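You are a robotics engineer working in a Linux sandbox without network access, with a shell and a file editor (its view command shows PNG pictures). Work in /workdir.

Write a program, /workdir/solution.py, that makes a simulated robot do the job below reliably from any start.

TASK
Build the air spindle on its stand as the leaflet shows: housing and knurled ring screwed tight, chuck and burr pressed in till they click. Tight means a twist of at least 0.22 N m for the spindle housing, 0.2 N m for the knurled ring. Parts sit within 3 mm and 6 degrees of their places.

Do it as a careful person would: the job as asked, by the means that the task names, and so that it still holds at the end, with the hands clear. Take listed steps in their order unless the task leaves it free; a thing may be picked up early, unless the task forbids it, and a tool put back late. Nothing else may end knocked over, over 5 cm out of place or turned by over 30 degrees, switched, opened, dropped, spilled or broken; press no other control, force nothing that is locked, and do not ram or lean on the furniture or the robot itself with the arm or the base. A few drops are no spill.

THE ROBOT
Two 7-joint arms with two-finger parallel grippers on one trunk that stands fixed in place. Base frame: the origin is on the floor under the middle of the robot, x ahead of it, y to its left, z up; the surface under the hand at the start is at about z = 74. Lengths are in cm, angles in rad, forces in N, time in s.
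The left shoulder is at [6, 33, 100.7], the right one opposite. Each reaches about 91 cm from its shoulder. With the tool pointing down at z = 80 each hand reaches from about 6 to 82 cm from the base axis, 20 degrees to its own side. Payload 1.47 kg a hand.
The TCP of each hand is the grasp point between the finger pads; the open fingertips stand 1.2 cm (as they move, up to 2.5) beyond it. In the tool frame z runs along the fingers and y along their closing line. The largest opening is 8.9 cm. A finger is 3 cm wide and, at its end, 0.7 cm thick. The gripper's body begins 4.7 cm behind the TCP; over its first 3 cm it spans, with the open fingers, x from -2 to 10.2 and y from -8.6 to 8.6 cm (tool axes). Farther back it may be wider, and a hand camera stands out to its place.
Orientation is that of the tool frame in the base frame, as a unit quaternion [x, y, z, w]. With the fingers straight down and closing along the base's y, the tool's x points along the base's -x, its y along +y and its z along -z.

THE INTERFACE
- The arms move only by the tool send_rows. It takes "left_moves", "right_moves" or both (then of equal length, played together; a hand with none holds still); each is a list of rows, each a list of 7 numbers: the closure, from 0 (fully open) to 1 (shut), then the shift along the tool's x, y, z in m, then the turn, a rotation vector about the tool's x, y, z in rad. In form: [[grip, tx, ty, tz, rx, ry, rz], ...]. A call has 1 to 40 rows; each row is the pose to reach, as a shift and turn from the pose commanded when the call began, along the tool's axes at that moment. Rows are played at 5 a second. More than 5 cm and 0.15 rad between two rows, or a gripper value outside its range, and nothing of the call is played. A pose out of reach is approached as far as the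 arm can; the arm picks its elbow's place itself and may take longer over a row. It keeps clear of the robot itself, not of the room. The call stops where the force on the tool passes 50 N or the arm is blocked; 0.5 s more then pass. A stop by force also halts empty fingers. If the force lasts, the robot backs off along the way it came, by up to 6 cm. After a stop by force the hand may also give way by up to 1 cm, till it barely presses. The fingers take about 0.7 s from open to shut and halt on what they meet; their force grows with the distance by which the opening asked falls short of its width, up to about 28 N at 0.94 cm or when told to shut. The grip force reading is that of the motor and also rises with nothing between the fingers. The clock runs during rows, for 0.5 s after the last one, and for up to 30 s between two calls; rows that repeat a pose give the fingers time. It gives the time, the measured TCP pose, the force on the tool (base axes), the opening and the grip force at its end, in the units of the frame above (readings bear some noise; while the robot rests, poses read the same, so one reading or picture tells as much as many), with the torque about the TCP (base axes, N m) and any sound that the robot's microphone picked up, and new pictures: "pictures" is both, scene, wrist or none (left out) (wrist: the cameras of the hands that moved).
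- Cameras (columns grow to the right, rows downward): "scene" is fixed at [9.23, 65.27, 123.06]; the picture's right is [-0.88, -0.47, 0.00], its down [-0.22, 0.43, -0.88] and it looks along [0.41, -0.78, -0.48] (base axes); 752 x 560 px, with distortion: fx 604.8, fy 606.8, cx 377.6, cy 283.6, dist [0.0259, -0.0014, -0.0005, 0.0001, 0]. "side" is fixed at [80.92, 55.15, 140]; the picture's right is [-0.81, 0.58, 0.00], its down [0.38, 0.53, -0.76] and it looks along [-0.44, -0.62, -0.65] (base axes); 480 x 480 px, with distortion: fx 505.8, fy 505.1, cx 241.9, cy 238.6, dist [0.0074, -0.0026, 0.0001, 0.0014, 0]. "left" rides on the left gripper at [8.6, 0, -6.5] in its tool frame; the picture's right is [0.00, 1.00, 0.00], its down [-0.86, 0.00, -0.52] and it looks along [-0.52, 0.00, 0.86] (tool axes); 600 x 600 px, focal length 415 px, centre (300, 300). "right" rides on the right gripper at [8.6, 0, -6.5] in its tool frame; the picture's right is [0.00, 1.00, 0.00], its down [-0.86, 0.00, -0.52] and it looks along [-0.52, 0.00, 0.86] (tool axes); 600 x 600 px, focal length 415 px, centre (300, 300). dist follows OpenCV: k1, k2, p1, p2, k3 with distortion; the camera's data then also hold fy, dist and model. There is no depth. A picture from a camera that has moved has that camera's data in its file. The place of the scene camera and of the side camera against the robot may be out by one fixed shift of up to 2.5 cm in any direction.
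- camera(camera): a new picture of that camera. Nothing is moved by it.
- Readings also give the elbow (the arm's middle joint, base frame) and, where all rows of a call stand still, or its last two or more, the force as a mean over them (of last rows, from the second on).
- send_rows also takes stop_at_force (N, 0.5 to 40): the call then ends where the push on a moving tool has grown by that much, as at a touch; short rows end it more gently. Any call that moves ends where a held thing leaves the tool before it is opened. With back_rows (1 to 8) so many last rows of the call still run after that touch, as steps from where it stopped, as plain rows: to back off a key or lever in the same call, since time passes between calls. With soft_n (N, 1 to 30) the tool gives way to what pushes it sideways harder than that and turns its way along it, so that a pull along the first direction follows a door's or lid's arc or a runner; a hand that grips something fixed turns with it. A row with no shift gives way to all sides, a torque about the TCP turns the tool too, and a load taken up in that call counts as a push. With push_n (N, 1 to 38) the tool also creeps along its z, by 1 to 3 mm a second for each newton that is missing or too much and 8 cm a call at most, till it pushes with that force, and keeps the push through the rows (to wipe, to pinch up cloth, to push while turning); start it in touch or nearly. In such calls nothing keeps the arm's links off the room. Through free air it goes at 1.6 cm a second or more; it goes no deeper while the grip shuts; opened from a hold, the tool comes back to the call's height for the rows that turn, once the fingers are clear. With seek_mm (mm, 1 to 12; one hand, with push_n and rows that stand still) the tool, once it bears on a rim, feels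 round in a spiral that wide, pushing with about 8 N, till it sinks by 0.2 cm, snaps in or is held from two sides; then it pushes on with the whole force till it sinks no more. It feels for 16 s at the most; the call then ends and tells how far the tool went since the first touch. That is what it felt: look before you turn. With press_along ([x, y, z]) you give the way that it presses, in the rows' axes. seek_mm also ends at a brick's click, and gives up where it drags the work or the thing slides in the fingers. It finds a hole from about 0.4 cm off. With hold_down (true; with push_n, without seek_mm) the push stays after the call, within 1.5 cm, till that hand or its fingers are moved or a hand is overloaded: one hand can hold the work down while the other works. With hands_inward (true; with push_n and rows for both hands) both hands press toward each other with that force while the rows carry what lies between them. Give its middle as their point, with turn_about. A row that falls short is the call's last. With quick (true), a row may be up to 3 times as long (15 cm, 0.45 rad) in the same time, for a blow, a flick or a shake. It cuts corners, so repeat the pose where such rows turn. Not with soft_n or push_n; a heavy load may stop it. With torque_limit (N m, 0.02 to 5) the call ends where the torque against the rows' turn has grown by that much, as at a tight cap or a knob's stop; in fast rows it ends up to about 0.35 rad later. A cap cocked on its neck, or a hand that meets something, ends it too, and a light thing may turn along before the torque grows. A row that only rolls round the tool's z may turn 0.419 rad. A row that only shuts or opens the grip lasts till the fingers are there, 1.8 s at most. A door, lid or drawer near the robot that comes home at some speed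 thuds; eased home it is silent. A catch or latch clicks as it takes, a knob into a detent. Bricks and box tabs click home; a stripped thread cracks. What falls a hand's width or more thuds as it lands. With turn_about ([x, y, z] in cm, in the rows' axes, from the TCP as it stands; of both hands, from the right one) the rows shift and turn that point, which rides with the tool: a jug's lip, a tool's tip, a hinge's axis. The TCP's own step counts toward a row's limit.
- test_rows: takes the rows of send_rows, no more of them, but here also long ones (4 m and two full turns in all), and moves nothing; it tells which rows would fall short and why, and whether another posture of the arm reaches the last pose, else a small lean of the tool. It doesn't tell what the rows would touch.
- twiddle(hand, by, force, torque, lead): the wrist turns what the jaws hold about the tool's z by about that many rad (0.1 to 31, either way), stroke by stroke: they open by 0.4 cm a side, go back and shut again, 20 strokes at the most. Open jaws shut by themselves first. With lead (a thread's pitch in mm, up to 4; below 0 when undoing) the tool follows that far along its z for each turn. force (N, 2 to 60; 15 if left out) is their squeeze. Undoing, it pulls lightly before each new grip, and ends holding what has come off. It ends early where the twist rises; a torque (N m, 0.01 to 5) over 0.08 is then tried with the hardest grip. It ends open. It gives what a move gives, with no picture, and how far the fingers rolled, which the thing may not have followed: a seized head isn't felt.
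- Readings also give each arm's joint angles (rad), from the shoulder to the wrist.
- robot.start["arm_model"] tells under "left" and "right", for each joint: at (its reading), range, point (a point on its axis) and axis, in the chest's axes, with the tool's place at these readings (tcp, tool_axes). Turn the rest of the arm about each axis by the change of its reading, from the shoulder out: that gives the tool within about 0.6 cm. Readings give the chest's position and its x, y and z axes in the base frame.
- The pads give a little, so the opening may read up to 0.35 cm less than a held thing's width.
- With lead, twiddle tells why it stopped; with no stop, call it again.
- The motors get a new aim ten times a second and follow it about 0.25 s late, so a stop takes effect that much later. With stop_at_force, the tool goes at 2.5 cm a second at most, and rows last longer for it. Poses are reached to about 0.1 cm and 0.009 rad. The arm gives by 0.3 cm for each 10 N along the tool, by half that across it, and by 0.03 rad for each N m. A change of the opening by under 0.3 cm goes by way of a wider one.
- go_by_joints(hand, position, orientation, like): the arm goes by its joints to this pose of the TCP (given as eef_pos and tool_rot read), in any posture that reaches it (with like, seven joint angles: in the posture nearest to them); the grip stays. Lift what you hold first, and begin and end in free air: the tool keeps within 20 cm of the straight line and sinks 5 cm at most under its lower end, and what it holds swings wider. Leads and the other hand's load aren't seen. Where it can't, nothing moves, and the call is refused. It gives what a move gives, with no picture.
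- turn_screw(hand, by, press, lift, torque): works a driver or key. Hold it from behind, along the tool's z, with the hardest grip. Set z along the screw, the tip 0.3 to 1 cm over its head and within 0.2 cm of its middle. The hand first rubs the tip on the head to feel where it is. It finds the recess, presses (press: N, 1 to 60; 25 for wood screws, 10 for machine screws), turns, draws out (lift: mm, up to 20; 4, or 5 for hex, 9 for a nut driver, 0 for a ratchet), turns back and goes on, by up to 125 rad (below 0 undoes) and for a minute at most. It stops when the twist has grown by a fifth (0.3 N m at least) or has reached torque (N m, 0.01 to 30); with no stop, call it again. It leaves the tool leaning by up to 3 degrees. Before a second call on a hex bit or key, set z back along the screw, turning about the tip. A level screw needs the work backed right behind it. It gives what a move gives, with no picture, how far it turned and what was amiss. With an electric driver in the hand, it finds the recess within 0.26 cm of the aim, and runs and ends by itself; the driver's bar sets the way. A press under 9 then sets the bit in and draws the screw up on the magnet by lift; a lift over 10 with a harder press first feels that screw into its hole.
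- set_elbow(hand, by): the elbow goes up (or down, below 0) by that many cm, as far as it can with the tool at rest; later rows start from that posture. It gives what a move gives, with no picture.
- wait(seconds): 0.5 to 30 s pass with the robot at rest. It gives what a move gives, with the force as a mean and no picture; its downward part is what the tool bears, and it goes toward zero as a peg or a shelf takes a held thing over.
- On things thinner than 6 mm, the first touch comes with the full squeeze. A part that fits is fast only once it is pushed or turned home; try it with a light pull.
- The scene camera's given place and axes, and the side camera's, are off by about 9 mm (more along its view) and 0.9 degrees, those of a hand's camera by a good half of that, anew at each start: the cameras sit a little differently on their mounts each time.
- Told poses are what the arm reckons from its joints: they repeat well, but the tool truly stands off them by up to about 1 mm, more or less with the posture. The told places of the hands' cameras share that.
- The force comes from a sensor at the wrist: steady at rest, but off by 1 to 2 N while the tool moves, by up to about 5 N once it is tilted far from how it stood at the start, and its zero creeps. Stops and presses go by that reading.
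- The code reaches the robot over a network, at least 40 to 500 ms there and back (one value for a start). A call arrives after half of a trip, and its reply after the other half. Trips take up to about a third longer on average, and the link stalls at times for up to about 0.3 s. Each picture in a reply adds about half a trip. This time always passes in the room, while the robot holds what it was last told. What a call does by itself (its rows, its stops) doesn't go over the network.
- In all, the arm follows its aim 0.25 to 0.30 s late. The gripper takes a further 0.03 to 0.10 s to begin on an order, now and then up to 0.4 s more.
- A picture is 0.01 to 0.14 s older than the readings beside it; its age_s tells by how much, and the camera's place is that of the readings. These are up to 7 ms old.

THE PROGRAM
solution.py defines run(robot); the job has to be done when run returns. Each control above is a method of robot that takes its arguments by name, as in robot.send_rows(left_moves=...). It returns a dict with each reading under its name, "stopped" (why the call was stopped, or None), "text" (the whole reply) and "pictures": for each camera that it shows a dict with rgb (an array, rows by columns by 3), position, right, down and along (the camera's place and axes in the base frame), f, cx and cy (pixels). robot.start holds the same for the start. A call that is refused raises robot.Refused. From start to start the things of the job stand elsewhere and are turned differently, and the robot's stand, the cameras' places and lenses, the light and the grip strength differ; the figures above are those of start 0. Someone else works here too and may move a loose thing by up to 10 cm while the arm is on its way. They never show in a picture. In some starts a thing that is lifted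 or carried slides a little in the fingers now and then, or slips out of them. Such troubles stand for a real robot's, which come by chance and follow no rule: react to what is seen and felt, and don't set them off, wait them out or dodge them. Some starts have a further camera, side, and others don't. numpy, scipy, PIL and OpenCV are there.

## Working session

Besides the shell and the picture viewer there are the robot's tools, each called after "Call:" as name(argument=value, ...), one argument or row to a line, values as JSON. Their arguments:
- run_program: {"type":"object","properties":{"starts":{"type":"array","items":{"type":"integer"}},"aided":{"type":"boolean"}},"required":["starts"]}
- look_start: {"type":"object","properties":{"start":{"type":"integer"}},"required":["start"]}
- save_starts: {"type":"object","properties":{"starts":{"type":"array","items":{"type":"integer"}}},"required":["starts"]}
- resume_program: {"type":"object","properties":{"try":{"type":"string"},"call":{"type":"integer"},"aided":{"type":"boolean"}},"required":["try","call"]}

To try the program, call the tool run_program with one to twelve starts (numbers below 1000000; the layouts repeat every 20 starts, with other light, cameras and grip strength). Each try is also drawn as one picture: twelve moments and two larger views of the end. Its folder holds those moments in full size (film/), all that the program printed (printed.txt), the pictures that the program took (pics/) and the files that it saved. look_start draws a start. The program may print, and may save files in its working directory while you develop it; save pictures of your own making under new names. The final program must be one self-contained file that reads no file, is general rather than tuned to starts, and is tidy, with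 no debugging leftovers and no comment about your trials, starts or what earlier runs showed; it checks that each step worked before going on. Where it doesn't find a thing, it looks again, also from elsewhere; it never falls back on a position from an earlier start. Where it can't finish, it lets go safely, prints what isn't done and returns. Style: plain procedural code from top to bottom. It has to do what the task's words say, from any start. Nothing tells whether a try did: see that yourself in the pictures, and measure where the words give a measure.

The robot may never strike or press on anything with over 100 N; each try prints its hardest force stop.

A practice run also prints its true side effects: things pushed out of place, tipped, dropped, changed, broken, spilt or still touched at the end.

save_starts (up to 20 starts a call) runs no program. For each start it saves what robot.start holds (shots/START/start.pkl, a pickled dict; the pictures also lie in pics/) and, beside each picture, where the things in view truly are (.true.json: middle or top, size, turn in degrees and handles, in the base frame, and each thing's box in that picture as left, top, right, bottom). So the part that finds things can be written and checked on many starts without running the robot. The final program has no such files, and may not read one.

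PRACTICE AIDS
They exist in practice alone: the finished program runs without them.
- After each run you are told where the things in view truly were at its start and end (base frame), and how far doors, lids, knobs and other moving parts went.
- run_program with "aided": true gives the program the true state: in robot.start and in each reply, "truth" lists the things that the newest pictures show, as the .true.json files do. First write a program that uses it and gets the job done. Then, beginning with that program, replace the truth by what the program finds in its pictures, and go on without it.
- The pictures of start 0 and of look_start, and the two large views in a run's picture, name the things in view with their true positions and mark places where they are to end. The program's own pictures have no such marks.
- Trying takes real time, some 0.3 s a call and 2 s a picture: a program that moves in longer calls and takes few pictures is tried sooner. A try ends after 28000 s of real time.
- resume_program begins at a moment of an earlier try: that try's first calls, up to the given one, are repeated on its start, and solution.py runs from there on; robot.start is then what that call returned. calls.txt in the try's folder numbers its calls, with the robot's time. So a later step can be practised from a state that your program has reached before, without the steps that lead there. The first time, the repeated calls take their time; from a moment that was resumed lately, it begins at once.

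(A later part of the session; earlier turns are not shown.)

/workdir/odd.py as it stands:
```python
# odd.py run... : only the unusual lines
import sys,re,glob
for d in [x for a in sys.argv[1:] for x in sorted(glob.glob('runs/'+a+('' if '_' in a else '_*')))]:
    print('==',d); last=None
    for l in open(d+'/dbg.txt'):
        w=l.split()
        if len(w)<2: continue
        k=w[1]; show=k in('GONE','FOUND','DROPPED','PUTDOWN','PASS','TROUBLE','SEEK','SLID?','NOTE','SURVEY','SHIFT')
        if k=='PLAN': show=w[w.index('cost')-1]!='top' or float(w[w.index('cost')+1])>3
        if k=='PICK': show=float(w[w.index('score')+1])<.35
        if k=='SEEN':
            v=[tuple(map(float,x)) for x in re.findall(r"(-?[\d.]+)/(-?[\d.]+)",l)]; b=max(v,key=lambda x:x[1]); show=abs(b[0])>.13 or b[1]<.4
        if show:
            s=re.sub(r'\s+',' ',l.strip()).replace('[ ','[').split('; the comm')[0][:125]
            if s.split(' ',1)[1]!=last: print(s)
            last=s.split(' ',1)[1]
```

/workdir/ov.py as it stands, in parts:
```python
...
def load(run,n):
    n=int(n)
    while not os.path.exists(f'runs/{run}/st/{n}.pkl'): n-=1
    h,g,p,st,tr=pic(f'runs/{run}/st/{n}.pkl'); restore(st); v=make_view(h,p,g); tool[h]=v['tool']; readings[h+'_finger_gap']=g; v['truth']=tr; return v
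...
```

```bash
cd /workdir && cat src/40_find.py
```

```text
# ---------------------------------------------------------------- finding things

def make_view(hand, picture, gap):
    """A hand camera's picture with what is drawn from it: edges, their directions and colours."""
    axes = Rotation.from_matrix(np.array([picture["right"], picture["down"], picture["along"]]).T).as_matrix()
    image = cv2.GaussianBlur(np.asarray(picture["rgb"], np.float32), (0, 0), 0.7)
    view = dict(hand=hand, gap=gap, image=image, f=picture["f"], centre=np.array([picture["cx"], picture["cy"]]) - 0.5,
                tool=frame(axes, picture["position"]) @ inverse(MOUNT))
    dx, dy = cv2.Sobel(image, -1, 1, 0, scale=0.25), cv2.Sobel(image, -1, 0, 1, scale=0.25)
    xx, yy, xy = (cv2.transform(product, np.ones((1, 3))) for product in (dx * dx, dy * dy, dx * dy))
    view["edge_floor"] = 3.0 + 2.2 * np.sqrt(np.median((xx + yy)[::5, ::5]))
    grain = np.dstack([xx - yy, 2 * xy]) / (xx + yy + np.float32(2 * view["edge_floor"] ** 2))[..., None]
    view["grain"] = cv2.GaussianBlur(grain, (0, 0), 1.6)[::2, ::2].copy()
    view["whole"] = np.pad(np.ones(np.subtract(image.shape[:2], 8), np.uint8), 4)
    mask_fingers(view)

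    logs = np.log(cv2.GaussianBlur(image, (0, 0), 0.7) + 8)
    tint = cv2.transform(logs, np.array([[1, -1, 0], [0, 1, -1], [0.5, 0.3, 0.2]]))
    plain = tint[::4, ::4][((xx + yy < view["edge_floor"] ** 2) & (view["free"] > 0))[::4, ::4]]
    usual = bench_tint.get(hand, np.median(plain, axis=0))
    alike = plain[(np.abs(plain - usual) < (0.06, 0.07, 0.7)).all(1)]
    view["bench"] = np.median(alike, axis=0) if len(alike) > 500 else usual
    view["colours"] = np.zeros(image.shape[:2], np.uint16)
    for colour, ranges in [*COLOURS.items(), ("brass", GLARING_BRASS)]:
        low, high = np.array(ranges, float).T + view["bench"]
        view["colours"] |= (cv2.inRange(tint, low, high) > 0).astype(np.uint16) << list(COLOURS).index(colour)
    return view


def mask_fingers(view):
    view["free"] = view["whole"] & ~shadow(view, [apply(view["tool"], lump) for lump in finger_lumps(view["gap"])], 3)


def coloured(view, colour):
    return (view["colours"] >> list(COLOURS).index(colour)).astype(np.uint8) & view["free"]


def calibrate(hand, views):
    """Find how the hand's camera sits on its mount from where it sees the fingers."""
    def place(values):
        return inverse(MOUNT @ nudge(values))

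    sights = [(view, lambda eye, gap=view["gap"]: finger_outline(gap), place, view["whole"]) for view in views]
    shifts = np.mgrid[-1.8:1.81:0.15, -1.8:1.81:0.15, -2.6:2.61:0.2].reshape(3, -1).T
    contrast = 0
    for sight in sights[-2:]:
        points, _, normals = (array[::4] for array in trace(sight, np.zeros(6)))
        uv = pixels(sight[0], apply(inverse(MOUNT), points) - shifts[:, None])
        grey = np.minimum(sight[0]["image"].mean(2), 70)
        contrast = contrast + np.abs(sample(grey, uv + 4 * normals) - sample(grey, uv - 4 * normals)).mean(1)
    mount_error[hand], shares = fit(sights, [*shifts[contrast.argmax()], 0, 0, 0], [1, 1, 1, 0.02, 0.02, 0.02],
                                    (8, 5, 3, 2, 2))
    for view in views:
        mask_fingers(view)
    return shares.max() > 0.7


def in_the_way(thing, eye, others):
    """Those of the others that may hide some of the thing from the eye."""
    middle, found = middle_of(thing), []
    for other in others:
        if other is not thing and other["kind"] != "leaflet":
            ray = apply(inverse(other["pose"]), middle + np.linspace(0, 15, 16)[:, None] * unit(eye - middle))
            low, high = bounds(other["kind"])
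            size = max(radius_of(thing["kind"]), length_of(thing["kind"]) / 2)
            if norm(ray - np.clip(ray, low, high), axis=1).min() < size:
                found.append(other)
    return found


def seen_outline(thing, eye, others, step):
    """The thing's outline in the base frame, less what the others hide."""
    pose = thing["pose"]
    local = outline_of(thing["kind"], apply(inverse(pose), eye), step)
    points = np.hstack([apply(pose, local[:, :3]), local[:, 3:] @ pose[:3, :3].T])
    for other in in_the_way(thing, eye, others):
        back = inverse(other["pose"])
        points = points[~hidden(other["kind"], apply(back, points[:, :3]), apply(back, eye))]
    return points


def spacing(view, thing):
    return 0.12 if norm(camera_of(view)[:3, 3] - middle_of(thing)) < 24 or radius_of(thing["kind"]) < 1 else 0.3


def correction(things, views, spread, reaches, others):
    """The motion that takes the things, all together, onto the pictures' edges, and the share of their outline that met one.

    spread tells how far they may shift along the base's axes, and turn about them through the first one's middle.
    """
    pivot = frame(pos=middle_of(things[0]))
    sights = []
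    for view in views:
        camera = camera_of(view)
        outline = np.vstack([seen_outline(thing, camera[:3, 3], others, spacing(view, thing)) for thing in things])
        sights.append((view, lambda eye, outline=outline - (*pivot[:3, 3], 0, 0, 0): outline,
                       lambda values, base=inverse(camera) @ pivot: base @ nudge(values), view["free"]))
    values, shares = fit(sights, np.zeros(6), np.maximum(spread, 1e-5), reaches)
    return pivot @ nudge(values) @ inverse(pivot), shares.mean()


def refine(thing, views, spread, reaches=(5, 3, 2), others=None):
    motion, share = correction([thing], views, spread, reaches, fixtures + loose + built if others is None else others)
    return dict(thing, pose=motion @ thing["pose"], share=share)


def sweep(thing, views, shifts, others=()):
    """The thing at that one of the shifts where its outline runs best along the pictures' edges."""
    total = np.zeros(len(shifts))
    for view in views:
        points = seen_outline(thing, camera_of(view)[:3, 3], others, spacing(view, thing))
        points = points[::len(points) // 120 + 1]
        if len(points):
            nx, ny = unit(project(view, points[:, :3] + 0.01 * points[:, 3:]) - project(view, points[:, :3])).T
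            uv = project(view, points[:, :3] + shifts[:, None])
            along = (sample(view["grain"], uv / 2) * np.stack([ny * ny - nx * nx, -2 * nx * ny], 1)).sum(2)
            total += (along * sample(view["free"], uv, False)).mean(1) / len(views)
    return dict(thing, pose=shifted(thing["pose"], *shifts[total.argmax()]), score=total.max())


def grid(reach, step, heights=(0.0,)):
    side = np.arange(-reach, reach + step / 2, step)
    return np.stack(np.meshgrid(side, side, heights), -1).reshape(-1, 3)


def colour_match(thing, views):
    """From 0 to 1: how well the thing's colour fills its place in the pictures and ends there."""
    matches = []
    for view in views:
        body, colour = shadow_of(view, [thing]), coloured(view, SHAPES[thing["kind"]]["colour"])
        around = shadow_of(view, [thing], 6) & ~shadow_of(view, [thing], 3) & view["free"]
        filled = cv2.countNonZero(body & colour) / max(cv2.countNonZero(body & view["free"]), 1)
        spilt = cv2.countNonZero(around & colour) / max(cv2.countNonZero(around), 1)
        matches.append(min(1.0, filled / SHAPES[thing["kind"]].get("filled", 0.6)) * (1 - spilt))
    return np.mean(matches)


def presence(thing, view, others):
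    """From 0 to 1: how much of what the others leave in sight of the thing has its colour."""
    eye = camera_of(view)[:3, 3]
    points = apply(thing["pose"], skin_of(thing["kind"], min(0.4, radius_of(thing["kind"]) / 6)))
    for other in [thing] + in_the_way(thing, eye, others):
        back = inverse(other["pose"])
        points = points[~hidden(other["kind"], apply(back, points), apply(back, eye))]
    uv = project(view, points)
    filled = sample(coloured(view, SHAPES[thing["kind"]]["colour"]), uv, False).sum()
    return min(1.0, filled / max(sample(view["free"], uv, False).sum(), 5) / SHAPES[thing["kind"]].get("filled", 0.6))


def views_of(point, views, count=2):
    """The views that show the point best."""
    around = np.asarray(point) + grid(1.5, 1.5)
    usable = [view for view in views if sample(view["free"], project(view, around), False).all()]

    def badness(view):
        eye = camera_of(view)[:3, 3]
        tall = [thing for thing in loose + built if length_of(thing["kind"]) > 4 and norm(middle_of(thing) - point) > 3]
        covered = sum(hidden(thing["kind"], apply(inverse(thing["pose"]), around),
                             apply(inverse(thing["pose"]), eye)).mean() for thing in tall)
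        return norm(eye - point) + 100 * covered

    usable.sort(key=badness)
    return [view for view in usable[:count] if badness(view) < badness(usable[0]) + 30]


@functools.cache
def resting_poses(kind):
    """The poses in which the thing can rest on the bench, its middle over the origin; the upright ones first."""
    if "size" in SHAPES[kind]:
        leans = [np.eye(3)] + [turn("x", 90), turn("y", 90)] * (kind in COUNTS)
        rots = [turn("z", yaw) @ lean for lean in leans for yaw in range(0, 180, 10)]
    else:
        half = np.array(SHAPES[kind]["profile"], np.float32) - (0, length_of(kind) / 2)
        hull = cv2.convexHull(np.float32(np.vstack([half, half * (-1, 1)])))[:, 0]
        rots = [np.eye(3)]
        for a, b in zip(hull, np.roll(hull, -1, 0)):
            foot = a + (b - a) * -(a @ (b - a)) / ((b - a) @ (b - a))
            tilt = np.degrees(np.arctan2(foot[0], -foot[1]))
            if norm(b - a) > 1.4 and (foot - a) @ (b - foot) > 0:
                if 5 < tilt < 175:
                    rots += [turn("z", yaw) @ turn("y", tilt) for yaw in range(0, 180 if kind in REVERSIBLE else 360, 15)]
                elif abs(tilt) >= 175 and kind not in REVERSIBLE:
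                    rots.append(turn("y", 180))
    return on_bench(kind, rots)


@functools.cache
def leaning_poses(kind):
    """Poses in which the thing may lean on something, in all directions, its middle over the origin."""
    tilts = range(15, 91 if kind in REVERSIBLE else 166, 15)
    return on_bench(kind, [turn("z", yaw) @ turn("y", tilt) @ turn("z", spin) for tilt in tilts
                           for yaw in np.linspace(0, 360, int(4 + 18 * np.sin(np.radians(tilt))), endpoint=False)
                           for spin in ((0, 90) if kind == "vane" else (0,))])


def on_bench(kind, rots):
    middle = np.array([0, 0, length_of(kind) / 2])
    return [frame(rot, (0, 0, -((skin_of(kind, 0.3) - middle) @ rot[2]).min()) - rot @ middle) for rot in rots]


def upright(thing):
    return thing["pose"][2, 2] > 0.97


def levels_near(point, margin):
    """The heights of the bench and of the flat tops of the fixtures, the work and low parts at a place."""
    levels = {BENCH_Z}
    for thing in fixtures + built + [part for part in loose if length_of(part["kind"]) < 3]:
        high, profile = bounds(thing["kind"])[1], SHAPES[thing["kind"]].get("profile")
        local = apply(inverse(thing["pose"]), point)[:2]
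        if upright(thing) and high[0] > 1 and (np.abs(local) < high[:2] + margin).all():
            tops = [high[2]] if profile is None else [
                z0 for (r0, z0), (r1, z1) in zip(profile, profile[1:])
                if abs(z1 - z0) < 0.05 and r1 < r0 and r1 - margin < norm(local) < r0 + margin]
            levels |= {round(thing["pose"][2, 3] + top, 1) for top in tops}
    return levels


def spots_of(kind, views):
    """Patches of the kind's colour that nothing known explains, each as a place low on the bench and the way to the eye."""
    colour, spots = SHAPES[kind]["colour"], []
    known = [thing for thing in fixtures + loose + built
             if SHAPES[thing["kind"]]["colour"] == colour or thing["kind"] == "leaflet"]
    for view in views:
        _, labels, stats, _ = cv2.connectedComponentsWithStats(cv2.erode(coloured(view, "bench"), np.ones((5, 5))))
        bench = np.zeros_like(view["free"])
        if len(stats) > 1:
            widest = np.uint8(labels == 1 + stats[1:, cv2.CC_STAT_AREA].argmax())
            cv2.fillConvexPoly(bench, cv2.convexHull(cv2.findNonZero(widest)), 1)
        mask = coloured(view, colour) & bench & ~shadow_of(view, known, 3)
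        mask = cv2.morphologyEx(mask, cv2.MORPH_OPEN, np.ones((2, 2), np.uint8))
        mask = cv2.morphologyEx(mask, cv2.MORPH_CLOSE, np.ones((7, 7), np.uint8))
        _, _, stats, centres = cv2.connectedComponentsWithStats(mask)
        sides, eye = np.sort(np.subtract(*bounds(kind)[::-1])), camera_of(view)[:3, 3]
        for count, centre in zip(stats[1:, cv2.CC_STAT_AREA], centres[1:]):
            spot = on_level(view, centre, BENCH_Z + min(length_of(kind) / 2, radius_of(kind) * 1.5))
            area = count * (norm(eye - spot) / view["f"]) ** 2
            if 0.1 * sides[0] * sides[2] < area < 10 * sides[1] * sides[2] and norm(eye - spot) < 70:
                spots.append((abs(np.log(area / (0.8 * sides[1] * sides[2]))), spot, (eye - spot) / (eye - spot)[2]))
    apart = []
    for _, spot, ray in sorted(spots, key=lambda entry: entry[0]):
        if all(norm(spot - other) > 0.8 for other, _ in apart):
            apart.append((spot, ray))
    return apart[:8 + 3 * COUNTS.get(kind, 2)]


def judged(thing, views, spread, reaches=(4, 2)):
    thing = refine(thing, views, spread, reaches)
    match = presence(thing, views[0], fixtures) if in_rack(thing) else colour_match(thing, views)
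    return dict(thing, score=thing["share"] * match)


def best_at(kind, spot, poses, views, ray=(0, 0, 1), leeway=0.0):
    """The likeliest of the poses for a thing of this kind near the spot, or on something higher up the ray.

    With leeway it may tilt by about so many radians.
    """
    reach = min(0.6 + 0.7 * max(radius_of(kind), length_of(kind) / 2), 2.8)
    levels = {BENCH_Z}
    if kind in COUNTS:
        levels |= {level for up in range(1, 17) for level in levels_near(spot + np.multiply(up, ray), 0.9)
                   if abs(level - BENCH_Z - up) < 0.8}
    tries = []
    for level in levels:
        shifts = grid(reach, 0.25 if leeway else 0.2 if reach > 1.5 else 0.15) + np.multiply(level - BENCH_Z, ray)
        tries += [dict(sweep(dict(kind=kind, pose=shifted(pose, *spot[:2], BENCH_Z)), views, shifts), level=level)
                  for pose in poses]
    tries.sort(key=lambda thing: -thing["score"])
    tries = [thing for thing in tries[:12] if thing["level"] in levels_near(middle_of(thing), 0.3 + 10 * leeway)] or tries
    reversed_ones = [thing for thing in tries[3:] if thing["pose"][:3, 2] @ tries[0]["pose"][:3, 2] < -0.8]
    spread = (1, 1, 0.03 + 5 * leeway if kind in COUNTS else 0.3, leeway, leeway, 0.2 * (len(poses) > 1))
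    return max((judged(thing, views, spread, (5, 3, 2)) for thing in tries[:6 if leeway else 3] + reversed_ones[:2]),
               key=lambda thing: merit(thing) - clashes(thing))


def clashes(thing):
    """Whether the thing would share its room with a known one, or lies where a closer look has shown none."""
    if any(thing["kind"] == other["kind"] and norm(middle_of(thing) - middle_of(other)) < 1 for other in mistaken):
        return thing["score"] < CERTAIN
    for other in fixtures + loose + built:
        apart = norm(middle_of(thing) - middle_of(other))
        if thing["kind"] == other["kind"] and apart < 1.8 * radius_of(thing["kind"]):
            return True
        if apart < 14 and not ("rack" in other["kind"] and in_rack(thing)):
            points = apply(inverse(other["pose"]) @ shifted(thing["pose"], z=0.12), skin_of(thing["kind"], 0.3))
            if inside(other["kind"], points).mean() > 0.1:
                return True
    return bottom_of(thing) < BENCH_Z - 0.6


def merit(thing):
    """A thing's score, with the benefit of the doubt for one that stands the right way up."""
    return thing["score"] * (1.0 if upright(thing) else 0.8 if thing["pose"][2, 2] < -0.97 else 0.95)


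def rack_places(kind):
    """The poses in which things of this kind stand in their rack."""
    rack, slots, height = RACK_SLOTS.get(kind, (None, (), 0))
    return [thing["pose"] @ frame(pos=(0, y, BENCH_Z + height - thing["pose"][2, 3]))
            for thing in fixtures if thing["kind"] == rack for y in slots]


def in_rack(thing):
    return any(norm(pose - thing["pose"]) < 0.6 for pose in rack_places(thing["kind"]))


def find(kind, count, views, known, least=LIKELY):
    """Add up to count things of this kind from the pictures to the known list."""
    def accept(score):
        for thing in sorted(candidates, key=merit, reverse=True):
            if len(found) < count and thing["score"] > score and not clashes(thing):
                found.append(thing)
                known.append(thing)

    found, candidates, spots = [], [], []
    for thing in [dict(kind=kind, pose=pose) for pose in rack_places(kind)]:
        if near := views_of(middle_of(thing), views):
            candidates.append(judged(thing, near, (0.1, 0.1, 0, 0, 0, 0)))
    accept(SURE)
    for standing in (True, False):
        poses = [pose for pose in resting_poses(kind) if (pose[2, 2] > 0.99) == standing]
        if poses and len(found) < count and (standing or kind in COUNTS):
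            spots = [(best_at(kind, spot, poses, near, ray), spot, near, ray)
                     for spot, ray in spots_of(kind, views) if (near := views_of(spot, views))]
            candidates += [entry[0] for entry in spots]
            accept(CERTAIN if kind == "piston" and standing else CLEAR if kind in COUNTS else SURE)
    if len(found) < count and kind in COUNTS:
        spots = [entry for entry in spots if not any(entry[0] is thing for thing in found)]
        for _, spot, near, ray in sorted(spots, key=lambda entry: -entry[0]["score"])[:2]:
            leaning = best_at(kind, spot, leaning_poses(kind), near, ray, 0.15)
            candidates.append(dict(leaning, score=leaning["score"] - 0.12))
    accept(least)
    return found


def forget(part):
    loose[:] = [thing for thing in loose if thing is not part]


def gone(thing, view):
    """Whether the picture shows bare bench where the thing should be."""
    eye = camera_of(view)[:3, 3]
    corners = project(view, apply(thing["pose"], box_corners(*bounds(thing["kind"]))))
    if norm(eye - middle_of(thing)) > 45 or sample(view["whole"], corners, False).mean() < 0.7:
        return False
    others = in_the_way(thing, eye, fixtures + loose + built) + [in_hand(hand) for hand in held]
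    body = shadow_of(view, [thing])
    shown = body & view["free"] & ~shadow_of(view, others, 2)
    if cv2.countNonZero(shown) < max(0.3 * cv2.countNonZero(body), 60):
        return False
    if cv2.countNonZero(shown & coloured(view, "bench")) < 0.4 * cv2.countNonZero(shown):
        return False
    return refine(sweep(thing, [view], grid(0.4, 0.1), others), [view], (0.1, 0.1, 0, 0, 0, 0), (3, 2))["share"] < 0.25


def review(view):
    """Follow up the loose parts that have left their places. Tells whether there were any."""
    moved = [thing for thing in loose if gone(thing, view)]
    for thing in moved:
        forget(thing)
        lost.append(thing)
        dbg("GONE", thing["kind"], middle_of(thing))
    return bool(moved)


def with_slots(rotor, view, others):
    """The rotor turned about its axis so that its x runs along one of the slots in the picture."""
    turned = [dict(kind="slots", pose=rotor["pose"] @ frame(turn("z", yaw))) for yaw in range(-45, 45, 3)]
    best = max((sweep(thing, [view], grid(0.1, 0.1), others) for thing in turned), key=lambda thing: thing["score"])
    return dict(refine(best, [view], (0.1, 0.1, 0, 0, 0, 0.1), (4, 3, 2, 2), others), kind="rotor")


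def find_leaflet(views, stand):
    """The leaflet leans back behind the stand: find where the bench's colour ends round its border."""
    rim = np.vstack([line((0, -21, 0), (0, 21, 0), 1.0), line((0, 21, 0), (0, 21, 12), 1.0),
                     line((0, -21, 12), (0, -21, 0), 1.0)])
    inward = np.cross((1, 0, 0), rim[:, 3:]) * 0.6
    maps = [np.float32(2.0 * coloured(view, "bench") - view["free"]) for view in views]
    best = (-np.inf, 0, stand[:3, 3] + (20, 0, 0.2))
    for yaws, shifts in ((np.arange(-30, 31, 4), grid(16, 0.8) * (0.5, 1, 1)), (np.arange(-3, 3.1, 0.5), grid(1, 0.2))):
        _, middle_yaw, middle = best
        for yaw in middle_yaw + yaws:
            pose, total = frame(turn("z", yaw) @ turn("y", 30), middle), 0
            for view, bench in zip(views, maps):
                outer, inner = (sample(bench, project(view, apply(pose, rim[:, :3] + side * inward) + shifts[:, None]))
                                for side in (-1, 1))
                total = total + (np.maximum(outer, 0) * np.maximum(-inner, 0)).sum(1)
            if total.max() > best[0]:
                best = (total.max(), yaw, middle + shifts[total.argmax()])
    return dict(kind="leaflet", pose=frame(turn("z", best[1]) @ turn("y", 30), best[2]), score=best[0] / len(rim))
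```

```bash
cd /workdir && cat src/20_edges.py src/30_shapes.py
```

```text
# ---------------------------------------------------------------- poses and cameras

def frame(rot=None, pos=(0, 0, 0)):
    """A pose as a 4 x 4 matrix."""
    pose = np.eye(4)
    if rot is not None:
        pose[:3, :3] = rot
    pose[:3, 3] = pos
    return pose


def turn(axis, degrees):
    return Rotation.from_euler(axis, degrees, degrees=True).as_matrix()


def nudge(six):
    """The pose of a shift (three numbers) and a rotation vector (three more)."""
    return frame(cv2.Rodrigues(np.asarray(six[3:6], float))[0], six[:3])


def inverse(pose):
    return frame(pose[:3, :3].T, -pose[:3, :3].T @ pose[:3, 3])


def apply(pose, points):
    return np.asarray(points, float) @ pose[:3, :3].T + pose[:3, 3]


def shifted(pose, x=0.0, y=0.0, z=0.0):
    return frame(pose[:3, :3], pose[:3, 3] + (x, y, z))


def at_height(pose, z):
    return shifted(pose, z=z - pose[2, 3])


def rotvec(rot):
    return Rotation.from_matrix(rot[:3, :3]).as_rotvec()


def unit(vector):
    return np.asarray(vector, float) / np.maximum(norm(vector, axis=-1, keepdims=True), 1e-9)


def wrap(degrees, period=360.0):
    return (degrees + period / 2) % period - period / 2


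def pixels(view, points):
    """Where points given in the camera's frame fall in the picture."""
    return view["f"] * points[..., :2] / np.maximum(points[..., 2:], 0.5) + view["centre"]


def camera_of(view):
    return view["tool"] @ MOUNT @ nudge(mount_error[view["hand"]])


def project(view, points):
    return pixels(view, apply(inverse(camera_of(view)), points))


def on_level(view, uv, z):
    """The points at height z that are seen at the pixels uv."""
    camera = camera_of(view)
    flat = (np.asarray(uv, float) - view["centre"]) / view["f"]
    rays = np.concatenate([flat, np.ones_like(flat[..., :1])], -1) @ camera[:3, :3].T
    return camera[:3, 3] + rays * (z - camera[2, 3]) / np.minimum(rays[..., 2:], -0.05)


def sample(image, uv, smooth=True):
    """The image's values at an array of pixels; zero outside it."""
    grid = np.asarray(uv, np.float32)
    flat = grid if grid.ndim == 3 else grid.reshape(1, -1, 2)
    if flat.size == 0:
        return np.zeros(grid.shape[:-1] + image.shape[2:], image.dtype)
    values = cv2.remap(image, flat, None, cv2.INTER_LINEAR if smooth else cv2.INTER_NEAREST)
    return values.reshape(grid.shape[:-1] + image.shape[2:])


# ---------------------------------------------------------------- fitting outlines to pictures
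# An outline is an array with a point and its tangent in each row.

def circle(radius, z, x=0.0, y=0.0, step=0.12):
    angle = np.linspace(0, 2 * np.pi, int(np.clip(2 * np.pi * radius / step, 20, 96)), endpoint=False)
    cos, sin = np.cos(angle), np.sin(angle)
    return np.stack([x + radius * cos, y + radius * sin, z + 0 * cos, -sin, cos, 0 * cos], 1)


def line(start, end, step=0.12):
    start, end = np.asarray(start, float), np.asarray(end, float)
    count = int(np.clip(norm(end - start) / step, 1, 60))
    share = (np.arange(count)[:, None] + 0.5) / count
    return np.hstack([start + share * (end - start), np.tile(unit(end - start), (count, 1))])


def edges_across(view, uv, normals, reach):
    """Offsets and strengths of the three strongest edges along each normal, within reach pixels."""
    steps = np.arange(-np.ceil(reach) - 2, np.ceil(reach) + 2.1, 1.0)
    along = normals[:, ::-1] * (1, -1)
    colour = sum(sample(view["image"], (uv + k * along)[:, None] + steps[:, None] * normals[:, None])
                 for k in (-1.0, 0.0, 1.0)) / 3
    slope = norm(colour[:, 2:] - colour[:, :-2], axis=2)
    before, middle, after = slope[:, :-2], slope[:, 1:-1], slope[:, 2:]
    strength = np.where((middle >= before) & (middle > after), middle, 0.0)
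    offset = steps[2:-2] + np.clip(0.5 * (after - before) / np.maximum(2 * middle - before - after, 1e-6), -0.5, 0.5)
    best = np.argsort(-strength, axis=1)[:, :3]
    return np.take_along_axis(offset, best, 1), np.take_along_axis(strength, best, 1)


def trace(sight, values):
    """The outline's points that the picture can show: in the object's frame, as pixels, and their normals."""
    view, outline, place, mask = sight
    pose = place(values)
    points = outline(inverse(pose)[:3, 3])
    uv = pixels(view, apply(pose, points[:, :3]))
    normals = unit(pixels(view, apply(pose, points[:, :3] + 0.01 * points[:, 3:])) - uv)[:, ::-1] * (1, -1)
    shown = sample(mask, uv, False) > 0
    return points[shown, :3], uv[shown], normals[shown]


def fit(sights, values, spread, reaches):
    """Adjust the values till the outlines lie on the pictures' edges.

    A sight is (view, outline, place, mask): outline(eye) gives what is visible from a point of the object's
    frame, place(values) the object's pose in the camera's frame, and mask the pixels that may be used.
    Gives the values and, for each sight, the share of its outline that met an edge.
    """
    prior = np.array(values, float)
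    values, spread = prior.copy(), np.asarray(spread, float)
    shares = np.zeros(len(sights))
    for reach in reaches:
        slopes, offsets, strengths, owners = [], [], [], []
        for number, sight in enumerate(sights):
            view, _, place, _ = sight
            points, uv, normals = trace(sight, values)
            if len(points) < 8:
                continue
            moved = [pixels(view, apply(place(values + step), points)) for step in 1e-4 * np.eye(len(values))]
            slopes.append(((np.array(moved) - uv) * normals).sum(2).T / 1e-4)
            offset, strength = edges_across(view, uv, normals, reach)
            offsets.append(offset)
            strengths.append(strength / view["edge_floor"])
            owners.append(np.full(len(points), number))
        if not slopes:
            return values, np.zeros(len(sights))
        slopes, offsets, strengths, owners = map(np.concatenate, (slopes, offsets, strengths, owners))
        trust = np.where(strengths > 1, strengths / (strengths + 3), 0.0)
        change, rows = np.zeros(len(values)), np.arange(len(slopes))
        for width in np.geomspace(reach * 0.8, max(0.25 * reach, 0.6), 5):
            misses = offsets - (slopes @ change)[:, None]
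            weights = trust / (1 + (misses / width) ** 2) ** 2
            choice = weights.argmax(1)
            weight = weights[rows, choice] / (2 * width) ** 2
            change = np.linalg.solve(slopes.T @ (weight[:, None] * slopes) + np.diag(spread ** -2),
                                     slopes.T @ (weight * offsets[rows, choice]) + (prior - values) / spread ** 2)
        values += change
        met = ((np.abs(offsets - (slopes @ change)[:, None]) < 1.0) & (strengths > 1)).any(1)
        shares = np.bincount(owners, met, len(sights)) / np.maximum(np.bincount(owners, None, len(sights)), 1)
    return values, shares


# ---------------------------------------------------------------- shapes of things
# A thing is a dict with its kind and its pose. The origin lies in the middle of its foot, with z upward.

def box_corners(low, high):
    return np.array([(x, y, z) for x in (low[0], high[0]) for y in (low[1], high[1]) for z in (low[2], high[2])], float)


def bounds(kind):
    shape = SHAPES[kind]
    if "size" in shape:
        x, y, z = shape["size"]
        return np.array([-x / 2, -y / 2, 0]), np.array([x / 2, y / 2, z])
    radius, top = np.max(shape["profile"], axis=0)
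    return np.array([-radius, -radius, 0]), np.array([radius, radius, top])


def length_of(kind):
    return bounds(kind)[1][2]


def radius_of(kind):
    return bounds(kind)[1][0]


def middle_of(thing):
    return apply(thing["pose"], (0, 0, length_of(thing["kind"]) / 2))


def bottom_of(thing):
    return apply(thing["pose"], skin_of(thing["kind"], 0.45))[:, 2].min()


@functools.cache
def section_of(kind):
    """The section of a round part, drawn at 100 pixels a centimetre and a little too thin."""
    image = np.zeros((1100, 400), np.uint8)
    cv2.fillPoly(image, [np.int32(np.array(SHAPES[kind]["profile"]) * 100 + (0, 50))], 1)
    return cv2.erode(image, np.ones((5, 5), np.uint8))


def inside(kind, points):
    if "size" in SHAPES[kind]:
        low, high = bounds(kind)
        return ((points > low + 0.005) & (points < high - 0.005)).all(-1)
    place = np.stack([np.hypot(points[..., 0], points[..., 1]) * 100, points[..., 2] * 100 + 50], -1)
    return sample(section_of(kind), place, False) > 0


def hidden(kind, points, eye):
    """Which of the points the thing hides from the eye, all in the thing's frame."""
    rays = unit(eye - points).astype(np.float32)
    return inside(kind, points.astype(np.float32)[:, None] + rays[:, None] * RAY_STEPS).any(1)


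@functools.cache
def rims_of(kind, step):
    """The edges of a thing that are the same from all sides."""
    shape = SHAPES[kind]
    if "size" in shape:
        corners = box_corners(*bounds(kind))
        rounded = corners - (kind == "vane") * np.sign(corners - corners.mean(0)) * (0.05, 0, 0.05)
        rims = [line(*(rounded if a ^ b == 2 else corners)[[a, b]], step / 3 if kind == "vane" and a ^ b == 2 else step)
                for a in range(8) for b in range(a) if a ^ b in (1, 2, 4)]
    else:
        rims = [circle(radius, z, step=step) for radius, z in shape["profile"] if radius > 0]
    if kind == "base":
        rims += [circle(0.473, 4.9, x, y, step) for x, y in PISTON_BORES]
    if kind == "slots":
        slot = np.array([(1.67, 0.2, 4.67), (0.67, 0.2, 4.67), (0.67, -0.2, 4.67), (1.67, -0.2, 4.67)])
        rims += [line(*slot[k:k + 2] @ turn("z", yaw), 0.04) for k in range(3) for yaw in range(0, 360, 90)]
    return np.vstack(rims)


def outline_of(kind, eye, step=0.12):
    """The rims and flanks of a thing that show from a point of its own frame."""
    pieces = [rims_of(kind, step)]
    profile = SHAPES[kind].get("profile", [])
    bearing, distance = np.arctan2(eye[1], eye[0]), max(np.hypot(eye[0], eye[1]), 1e-6)
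    for (r0, z0), (r1, z1) in zip(profile, profile[1:]):
        cosine = (r0 + (r1 - r0) / (z1 - z0) * (eye[2] - z0)) / distance if z1 - z0 > 0.15 else 1.0
        if abs(cosine) < 1:
            for angle in (bearing + np.arccos(cosine), bearing - np.arccos(cosine)):
                cos, sin = np.cos(angle), np.sin(angle)
                pieces.append(line((r0 * cos, r0 * sin, z0), (r1 * cos, r1 * sin, z1), step))
    points = np.vstack(pieces)
    return points[~hidden(kind, points[:, :3], eye)]


@functools.cache
def skin_of(kind, step):
    """Points all over the thing's surface."""
    shape = SHAPES[kind]
    if "size" in shape:
        low, high = bounds(kind)
        grid = np.stack(np.meshgrid(*[np.linspace(a, b, int(np.ceil((b - a) / step)) + 1)
                                      for a, b in zip(low, high)]), -1).reshape(-1, 3)
        return grid[~inside(kind, grid)]
    corners = np.array(shape["profile"], float)
    rings = [point for a, b in zip(corners, np.roll(corners, -1, 0)) if a[0] + b[0] > 0
             for point in np.linspace(a, b, int(np.ceil(norm(b - a) / step)), endpoint=False)]
    return np.vstack([circle(radius, z, step=step)[:, :3] for radius, z in rings])


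def lumps_of(kind):
    """Convex lumps, as clouds of points, that together cover the thing."""
    profile = SHAPES[kind].get("profile")
    if profile is None:
        return [box_corners(*bounds(kind))]
    return [np.vstack([circle(*a, step=0.5), circle(*b, step=0.5)])[:, :3]
            for a, b in zip(profile, profile[1:]) if b[1] - a[1] > 0.15]


def shadow(view, lumps, margin=0):
    """The pixels covered by convex lumps that are given in the base frame."""
    mask = np.zeros(view["image"].shape[:2], np.uint8)
    for lump in lumps:
        hull = cv2.convexHull(np.int32(np.clip(project(view, lump), -3000, 3000) * 8))
        cv2.fillConvexPoly(mask, hull, 1, shift=3)
        if margin:
            cv2.polylines(mask, [hull], True, 1, 2 * margin, shift=3)
    return mask


def shadow_of(view, things, margin=0):
    return shadow(view, [apply(thing["pose"], lump) for thing in things for lump in lumps_of(thing["kind"])], margin)


def tip_reach(gap):
    """How far the fingertips stand beyond the TCP: the fingers swing on parallel links."""
    return np.sqrt(5.5 ** 2 - (gap / 2 - 0.9) ** 2) - 3.0


def finger_outline(gap):
    """The straight edges of both fingers that stand against the background in the hand's own camera."""
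    edges = [((1.55, 0.27, -0.115), (1.55, 0.62, -0.115), 0.025), ((1.15, 0.011, -0.097), (-1.15, 0.011, -0.097), 0.09),
             ((-1.414, 0.011, -0.45), (-1.414, 0.011, -2.9), 0.1), ((1.649, 0.69, -0.4), (1.649, 0.69, -1.4), 0.07),
             ((0.845, 1.39, -1.6), (0.845, 1.39, -3.2), 0.09)]
    one = np.vstack([line(*edge) for edge in edges]) + (0, gap / 2, tip_reach(gap) - 0.1, 0, 0, 0)
    return np.vstack([one, one * (1, -1, 1, 1, -1, 1)])


def finger_lumps(gap):
    half, tip = gap / 2, tip_reach(gap)
    joint = box_corners((-1.6, half + 0.2, tip - 5.2), (1.6, half + 1.75, tip - 3.5))
    lumps = [box_corners((-1.45, half, tip - 3.9), (1.45, half + 0.2, tip - 0.1)),
             box_corners((-1.6, half + 0.2, tip - 3.9), (1.6, half + 0.7, tip)),
             box_corners((-0.9, half + 0.7, tip - 3.9), (0.9, half + 1.4, tip - 1.1)),
             np.vstack([joint, box_corners((-1.6, half + 2.6, -8.0), (1.6, half + 4.9, -6.4))])]
    return lumps + [lump * (1, -1, 1) for lump in lumps]
```

```bash
cd /workdir && cat lg.sh && python3 odd.py 013_start20 013_start43 && head -c 3500 runs/013_start20/dbg.txt | tail -c 2000
```

```text
#!/bin/sh
# lg.sh run [from] [to] : compact log
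grep -v -e '   #' -e '  work' -e '  top' -e '  err' -e '  inhand' -e '  gap' -e '  slots' runs/$1/dbg.txt | awk -v a=${2:-0} -v b=${3:-99999} '$1>=a && $1<=b' | sed 's/  */ /g; s/; the commanded pose.*//' | cut -c1-130
== runs/013_start20
25.9 SURVEY 7 20 ['rotor'] []
67.0 TROUBLE the hand met something on its way down to the piston
74.1 SEEN piston ['-0.00/0.18', '0.51/0.13']
74.1 SEEN piston ['-0.00/0.16', '2.09/0.08']
74.1 SEEN piston ['-0.00/0.19', '0.50/0.17']
74.1 SEEN piston ['-0.00/0.16', '0.49/0.14']
74.1 FOUND piston [45.17 3.45 74.94] up 1.00 score 0.64 views 2
81.6 TROUBLE the hand met something on its way down to the piston
88.8 FOUND piston [48.72 7.39 74.94] up 1.00 score 0.66 views 2
96.5 TROUBLE the hand met something on its way down to the piston
103.8 FOUND piston [48.69 7.41 74.93] up 1.00 score 0.66 views 2
111.5 TROUBLE the hand met something on its way down to the piston
118.9 FOUND piston [48.75 7.39 74.94] up 1.00 score 0.74 views 2
126.7 TROUBLE the hand met something on its way down to the piston
134.1 FOUND piston [48.69 7.38 74.94] up 1.00 score 0.76 views 2
141.5 TROUBLE the hand met something on its way down to the piston
148.8 FOUND piston [48.69 7.38 74.94] up 1.00 score 0.68 views 2
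156.7 TROUBLE the hand met something on its way down to the piston
164.0 FOUND piston [48.69 7.39 74.94] up 1.00 score 0.72 views 2
171.8 TROUBLE the hand met something on its way down to the piston
== runs/013_start43
25.5 SURVEY 7 20 ['piston'] []
61.8 NOTE test drop row 3
64.6 TROUBLE test drop
65.8 DROPPED piston [49.03 6.55 80.14]
74.1 FOUND piston [50.06 13.69 74.45] up -0.00 score 0.91 views 2
74.1 PLAN piston left foot cost 2.9 [50.06 13.69 74.45] roll 169 stretch 42.1 gap 2.3
96.6 PASS piston [-0.04 -0.04 0.01] [-0.04 -0.11 0. ] 0.76
117.2 PLAN piston left pinch cost 8.6 [73.73 7.09 74.94] roll 251 stretch 62.4 gap 2.3
136.1 PUTDOWN piston [43.46 -9. 74.94] up 1.00
189.7 SEEK piston -0.16 [0.06 0. ]
192.8 PLAN piston right pinch cost 10.4 [46.26 -21.84 74.94] roll 165 stretch 35.2 gap 2.3
206.4 PUTDOWN piston [43.46 -12. 74.94] up 1.00
206.4 NOTE test drop row 9
212.4 TROUBLE test drop
213.6 DROPPED piston [44.62 -11.99 78.78]
223.7 FOUND piston [46.13 -13.23 74.44] up 0.00 score 0.95 views 2
223.7 PLAN piston right foot cost 2.6 [46.13 -13.23 74.44] roll 268 stretch 37.0 gap 2.3
240.9 SLID? piston [-0.06 -0. 0.17] 2.8 deg 0.78>1.00
243.4 PASS piston [-0.05 0.02 0. ] [0.04 -0.03 -0. ] 0.55
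256.7 SLID? piston [-0.43 0. 0.41] -2.9 deg 0.58>0.86
267.9 SEEK piston -0.50 [0.02 -0.45]
270.6 PLAN piston right pinch cost 12.0 [49.13 -3.72 74.45] roll 301 stretch 43.9 gap 2.3
287.0 PUTDOWN piston [43.44 -9. 74.45] up 0.00
291.5 SLID? piston [-0.24 -0. 0.24] 1.1 deg 0.67>0.90
295.9 PLAN piston right foot cost 2.6 [43.44 -9. 74.45] roll 303 stretch 37.8 gap 2.3
314.7 SLID? piston [-0.1 -0. 0.22] 2.6 deg 0.77>0.98
317.2 PASS piston [-0.05 0.02 0. ] [0.04 -0.04 -0. ] 0.59
330.4 SLID? piston [-0.32 0. 0.28] -3.0 deg 0.71>0.85
342.2 SEEK piston -0.35 [0.03 -0.4 ]
364.1 SLID? bronze plate [0.11 0.01 -0.08] -0.1 deg 0.52>0.65
385.0 NOTE test drop row 6
388.6 TROUBLE test drop
389.8 DROPPED bearing [54.61 -2.1 85.54]
402.4 SEEN bearing ['-0.00/0.14', '0.53/0.15']
402.4 FOUND bearing [52.53 2.7 74.41] up 1.00 score 0.81 views 2
426.5 SEEN bearing ['-0.00/0.42', '0.44/0.51']
446.5 SLID? rotor [0.08 -0. -0.07] -0.1 deg 0.52>0.64
467.6 SEEK rotor 0.15 [0.04 -0.04]
483.9 NOTE test drop row 20
490.0 TROUBLE test drop
491.1 DROPPED liner [55.44 -5.5 94.27]
503.0 SEEN liner ['0.00/0.15', '0.52/0.12']
503.0 FOUND liner [55.17 15.9 76.48] up 0.00 score 0.74 views 2
503.0 PLAN liner left foot cost 2.8 [55.17 15.9 76.48] roll 318 stretch 45.5 gap 6.4
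530.3 SLID? liner [0.04 -0.01 -0.04] 0.2 deg 0.52>0.62
532.8 PASS liner [0.04 0. -0.01] [0.03 0.1 -0. ] 0.60
573.6 SEEK liner 0.15 [0.03 -0.03]
603.1 SEEN vane ['0.00/0.32', '0.93/0.34']
610.9 NOTE test drop row 13
616.0 TROUBLE test drop
617.2 DROPPED vane [54.23 -13.88 90.84]
624.4 SEEN vane ['-0.00/0.06', '0.49/0.05']
624.4 SEEN vane ['0.00/0.10', '0.49/0.09']
624.4 SEEN vane ['0.00/0.10', '0.52/0.11']
624.4 FOUND vane [50.86 -19.61 74.15] up -0.00 score 0.99 views 2
678.1 SEEK vane 0.12 [-0.07 0.37]
681.8 SEEN vane ['-0.00/0.44', '0.83/0.48']
681.8 PLAN vane left foot cost 3.0 [50.86 -19.61 74.15] roll 95 stretch 61.6 gap 2.4
689.8 TROUBLE the arm fell short of its goal
691.0 PLAN vane left foot cost 3.1 [50.86 -19.61 74.15] roll 95 stretch 61.6 gap 2.4
692.2 TROUBLE the arm fell short of its goal
693.4 PLAN vane left foot cost 3.1 [50.86 -19.61 74.15] roll 95 stretch 61.6 gap 2.4
694.4 TROUBLE the arm fell short of its goal
695.6 PLAN vane left foot cost 3.1 [50.86 -19.61 74.15] roll 95 stretch 61.6 gap 2.4
696.8 TROUBLE the arm fell short of its goal
698.0 PLAN vane left foot cost 3.1 [50.86 -19.61 74.15] roll 95 stretch 61.6 gap 2.4
699.0 TROUBLE the arm fell short of its goal
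700.2 PLAN vane left foot cost 3.1 [50.86 -19.61 74.15] roll 95 stretch 61.6 gap 2.4
701.3 TROUBLE the arm fell short of its goal
702.5 PLAN vane left foot cost 3.1 [50.86 -19.61 74.15] roll 95 stretch 61.6 gap 2.4
703.8 TROUBLE the arm fell short of its goal
705.1 PLAN vane left foot cost 3.1 [50.86 -19.61 74.15] roll 95 stretch 61.6 gap 2.4
706.2 TROUBLE the arm fell short of its goal
hing on its way down to the piston
  67.0    #21 wait r 0 {'seconds': 0.5} [32.1, -51.94, 97.84] F [0.0, 0.2, 0.0] Tz 0.0 gap 8.89 
  68.2    # SNAP 21 cpu 37
  68.2    #22 send_ro l 5  [45.13, 3.34, 85.9] F [0.4, 0.1, -0.2] Tz -0.01 gap 2.26 
  69.9    #23 send_ro l 7  [41.28, 3.74, 95.13] F [-0.1, 1.1, -0.3] Tz 0.0 gap 8.89 
  72.1    #24 pic
  72.1    #25 send_ro l 5  [50.22, 12.73, 95.45] F [-0.3, 1.3, -0.3] Tz 0.0 gap 8.89 
  74.1    #26 pic
  74.1   work [-0.   -0.01] 0.73
  74.1 SEEN piston ['-0.00/0.18', '0.51/0.13']
  74.1   work [-0. -0.] 0.74
  74.1 SEEN piston ['-0.00/0.16', '2.09/0.08']
  74.1   work [0.   0.01] 0.74
  74.1 SEEN piston ['-0.00/0.19', '0.50/0.17']
  74.1   work [-0.   -0.01] 0.73
  74.1 SEEN piston ['-0.00/0.16', '0.49/0.14']
  74.1 FOUND piston [45.17  3.45 74.94] up 1.00 score 0.64 views 2
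  74.1    # SNAP 26 cpu 38
  74.1 PLAN piston left top cost 0.7 [48.69  7.34 74.94] roll 106 stretch 42.2 gap 2.3
  74.1    #27 send_ro l 7  [48.84, 7.27, 87.47] F [0.4, 0.0, -0.1] Tz 0.0 gap 2.26 
  77.3    #28 pic
  77.3    #29 send_ro l 4  [48.55, 7.27, 81.01] F [0.5, -0.1, -0.3] Tz 0.0 gap 2.26 
  79.2    #30 pic
  79.2 PICK piston left seen [48.75  7.46 73.97] [ 0.06  0.12 -0.  ] up 1.00 score 0.92 share 0.92
  79.2    #31 send_ro l 4 {'stop_at_force': 5} [48.74, 7.28, 77.94] F [0.2, 0.1, -0.1] Tz 0.0 gap 2.26 
  81.6 TROUBLE the hand met something on its way down to the piston
  81.6    #32 wait r 0 {'seconds': 0.5} [32.11, -51.94, 97.84] F [-0.2, 0.0, 0.1] Tz -0.01 gap 8.89 
  82.8    # SNAP 32 cpu 38
  82.8    #33 send_ro l 5  [48.73, 7.22, 85.9] F [0.4, 0.2, -0.2] Tz 0.0 gap 2.26 
  84.5    #34 send_ro l 7  [44.7, 7.45, 95.13] F [0.0, 1.3, -0.3] Tz 0.0 gap 8.89 
  86.7    #35 pic
  86.7    #36 send_ro l 5  [53.71, 16.65, 95.48] F [-0.4, 1.2, -0.2] Tz 0.03 gap 8.89 
  88.8    #37 pic
  88.8 FOUND piston [48.72  7.39 74.94] up 1.00 score 0.66 views 2
  88.8    # SNAP 37 cpu 39
  88.8 PLAN piston left top cost 0.7 [48.72  7.39 74.94] roll 91 st
```

```bash
cd /workdir && sed -n 1,32p runs/013_start20/dbg.txt | cut -c1-200; sed -n 15,24p runs/013_start20/calls.txt | cut -c1-300; python3 - <<'E'
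import pickle
s=pickle.load(open('/workdir/runs/013_start20/start.pkl','rb'))
print(s['text'][:1500]); print(s['arm_model'])
E
```

```text
   0.0    # SNAP 0 cpu 1
   0.0    #1 send_ro r 14  [31.94, -52.02, 98.0] F [-0.1, -0.2, -0.2] Tz 0.0 gap 8.89 
   6.5    #2 send_ro l 14  [35.28, 27.05, 102.05] F [-0.4, 1.0, 0.2] Tz 0.02 gap 8.89 
  10.1    #3 pic
  10.1    #4 send_ro l 7  [53.39, 25.11, 102.56] F [-0.6, 1.0, -0.2] Tz 0.03 gap 8.89 
  12.5    #5 pic
  12.5    #6 send_ro l 7  [45.36, 4.12, 102.54] F [-0.3, 1.2, 0.0] Tz 0.01 gap 8.89 
  15.0    #7 pic
  15.0    #8 send_ro l 14  [31.72, 52.02, 98.41] F [0.3, 0.0, 0.0] Tz -0.01 gap 8.89 
  18.9    #9 send_ro r 6  [35.3, -39.08, 102.12] F [1.1, -0.9, -0.6] Tz 0.08 gap 8.89 
  20.8    #10 pic
  20.8    #11 send_ro r 7  [53.35, -36.98, 102.03] F [1.1, -1.0, -0.8] Tz 0.08 gap 8.89 
  23.4    #12 pic
  23.4    #13 send_ro r 7  [45.26, -16.06, 102.13] F [1.2, -0.6, -0.5] Tz 0.08 gap 8.89 
  25.9    #14 pic
  25.9 SURVEY 7 20 ['rotor'] []
  25.9    # SNAP 14 cpu 37
  25.9 PLAN piston left top cost 0.7 [45.16  3.58 74.94] roll 112 stretch 41.4 gap 2.3
  25.9    #15 send_ro r 11  [32.09, -51.96, 97.84] F [-0.3, 0.3, 0.0] Tz 0.01 gap 8.89 
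  59.1    #16 send_ro l 14  [45.16, 3.52, 87.02] F [0.3, 0.3, -0.3] Tz 0.0 gap 2.26 
  62.7    #17 pic
  62.7    #18 send_ro l 4  [45.19, 3.4, 81.06] F [0.5, 0.2, -0.2] Tz 0.0 gap 2.26 
  64.6    #19 pic
  64.6 PICK piston left seen [45.23  3.53 73.97] [ 0.07 -0.05 -0.  ] up 1.00 score 0.89 share 0.89
  64.6    #20 send_ro l 4 {'stop_at_force': 5} [45.14, 3.3, 77.98] F [0.3, 0.2, 0.0] Tz 0.01 gap 2.26 
  67.0 TROUBLE the hand met something on its way down to the piston
  67.0    #21 wait r 0 {'seconds': 0.5} [32.1, -51.94, 97.84] F [0.0, 0.2, 0.0] Tz 0.0 gap 8.89 
  68.2    # SNAP 21 cpu 37
  68.2    #22 send_ro l 5  [45.13, 3.34, 85.9] F [0.4, 0.1, -0.2] Tz -0.01 gap 2.26 
  69.9    #23 send_ro l 7  [41.28, 3.74, 95.13] F [-0.1, 1.1, -0.3] Tz 0.0 gap 8.89 
  72.1    #24 pic
  72.1    #25 send_ro l 5  [50.22, 12.73, 95.45] F [-0.3, 1.3, -0.3] Tz 0.0 gap 8.89 
15 59.1 s send_rows
16 62.7 s send_rows
17 62.9 s camera
18 64.6 s send_rows
19 64.8 s camera
20 67.0 s send_rows
21 68.2 s wait
22 69.9 s send_rows
23 72.1 s send_rows
24 72.2 s camera
time_s: 0.0
left_eef_pos: [42.41, 18.61, 105.34]
left_tool_rot: [-0.003, 1.0, -0.001, 0.0]
left_force: [0.0, 0.0, 0.0]
left_wrist_torque: [0.0, 0.0, 0.0]
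left_finger_gap: 8.89
left_grasp_force: 0.0
left_joint angles: [0.679, -0.309, -0.26, 2.096, -0.079, 1.346, -2.69]
left_elbow: [3.7, 36.59, 130.21]
right_eef_pos: [41.99, -19.51, 106.96]
right_tool_rot: [0.0, 1.0, -0.001, 0.0]
right_force: [0.0, 0.0, 0.0]
right_wrist_torque: [0.0, 0.0, 0.0]
right_finger_gap: 8.89
right_grasp_force: 0.1
right_joint angles: [1.419, -0.525, -0.817, 2.054, -0.377, 1.473, -2.428]
right_elbow: [8.0, -45.02, 127.91]
chest position: [-0.0, 0.0, 100.7]
chest axes: [[1.0, 0.0004, 0.0], [-0.0004, 1.0, 0.0], [0.0, 0.0, 1.0]]
{'left': {'at': [0.67963, -0.30962, -0.26075, 2.09666, -0.07837, 1.3453, -2.68903], 'range': [[-3.05433, 3.05433], [-2.02458, 2.05949], [-3.05433, 3.05433], [-0.05236, 3.15905], [-3.05433, 3.05433], [-1.65806, 3.10669], [-3.05433, 3.05433]], 'point': [[6.0, 33.0, 0.0], [6.0, 33.0, 0.0], [-0.94, 38.61, 27.91], [3.66, 36.63, 29.45], [35.57, 21.95, 29.33], [35.57, 21.95, 29.33], [42.41, 18.64, 19.63]], 'axis': [[0.0, 0.0, -1.0], [0.6286, 0.7778, 0.0], [0.237, -0.1915, -0.9524], [0.4163, 0.9058, -0.0786], [-0.8782, 0.423, 0.2234], [0.4335, 0.9012, -0.0023], [0.0008, 0.0021, 1.0]], 'slides': [False, False, False, False, False, False, False], 'tcp': [42.4, 18.61, 4.65], 'tool_axes': [[-1.0, -0.0041, 0.0008], [-0.0041, 1.0, -0.0021], [-0.0008, -0.0021, -1.0]]}, 'right': {'at': [1.41843, -0.52482, -0.81716, 2.0539, -0.37769, 1.47323, -2.42863], 'range': [[-3.05433, 3.05433], [-2.02458, 2.05949], [-3.05433, 3.05433], [-0.05236, 3.15905], [-3.05433, 3.05433], [-1.65806, 3.10669], [-3.05433, 3.05433]], 'point': [[6.0, -33.0, 0.0], [6.0, -33.0, 0.0], [3.77, -47.51, 25.36], [8.03, -45.02, 27.16], [36.22, -24.43, 30.96], [36.22, -24.43, 30.96], [41.98, -19.48, 21.25]], 'axis': [[0.0, 0.0, 1.0], [-0.9884, 0.1518, 0.0], [-0.0761, -0.4952, 0.8654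], [-0.5805, 0.7277, 0.3653], [0.7532, 0.6504, -0.0985], [-0.6537, 0.7568, -0.0018], [0.0003, -0.0021, -1.0]], 'slides': [False, False, False, False, False, False, False], 'tcp': [41.98, -19.52, 6.27], 'tool_axes': [[-1.0, 0.0006, -0.0003], [0.0006, 1.0, -0.0021], [0.0003, -0.0021, -1.0]]}}
```

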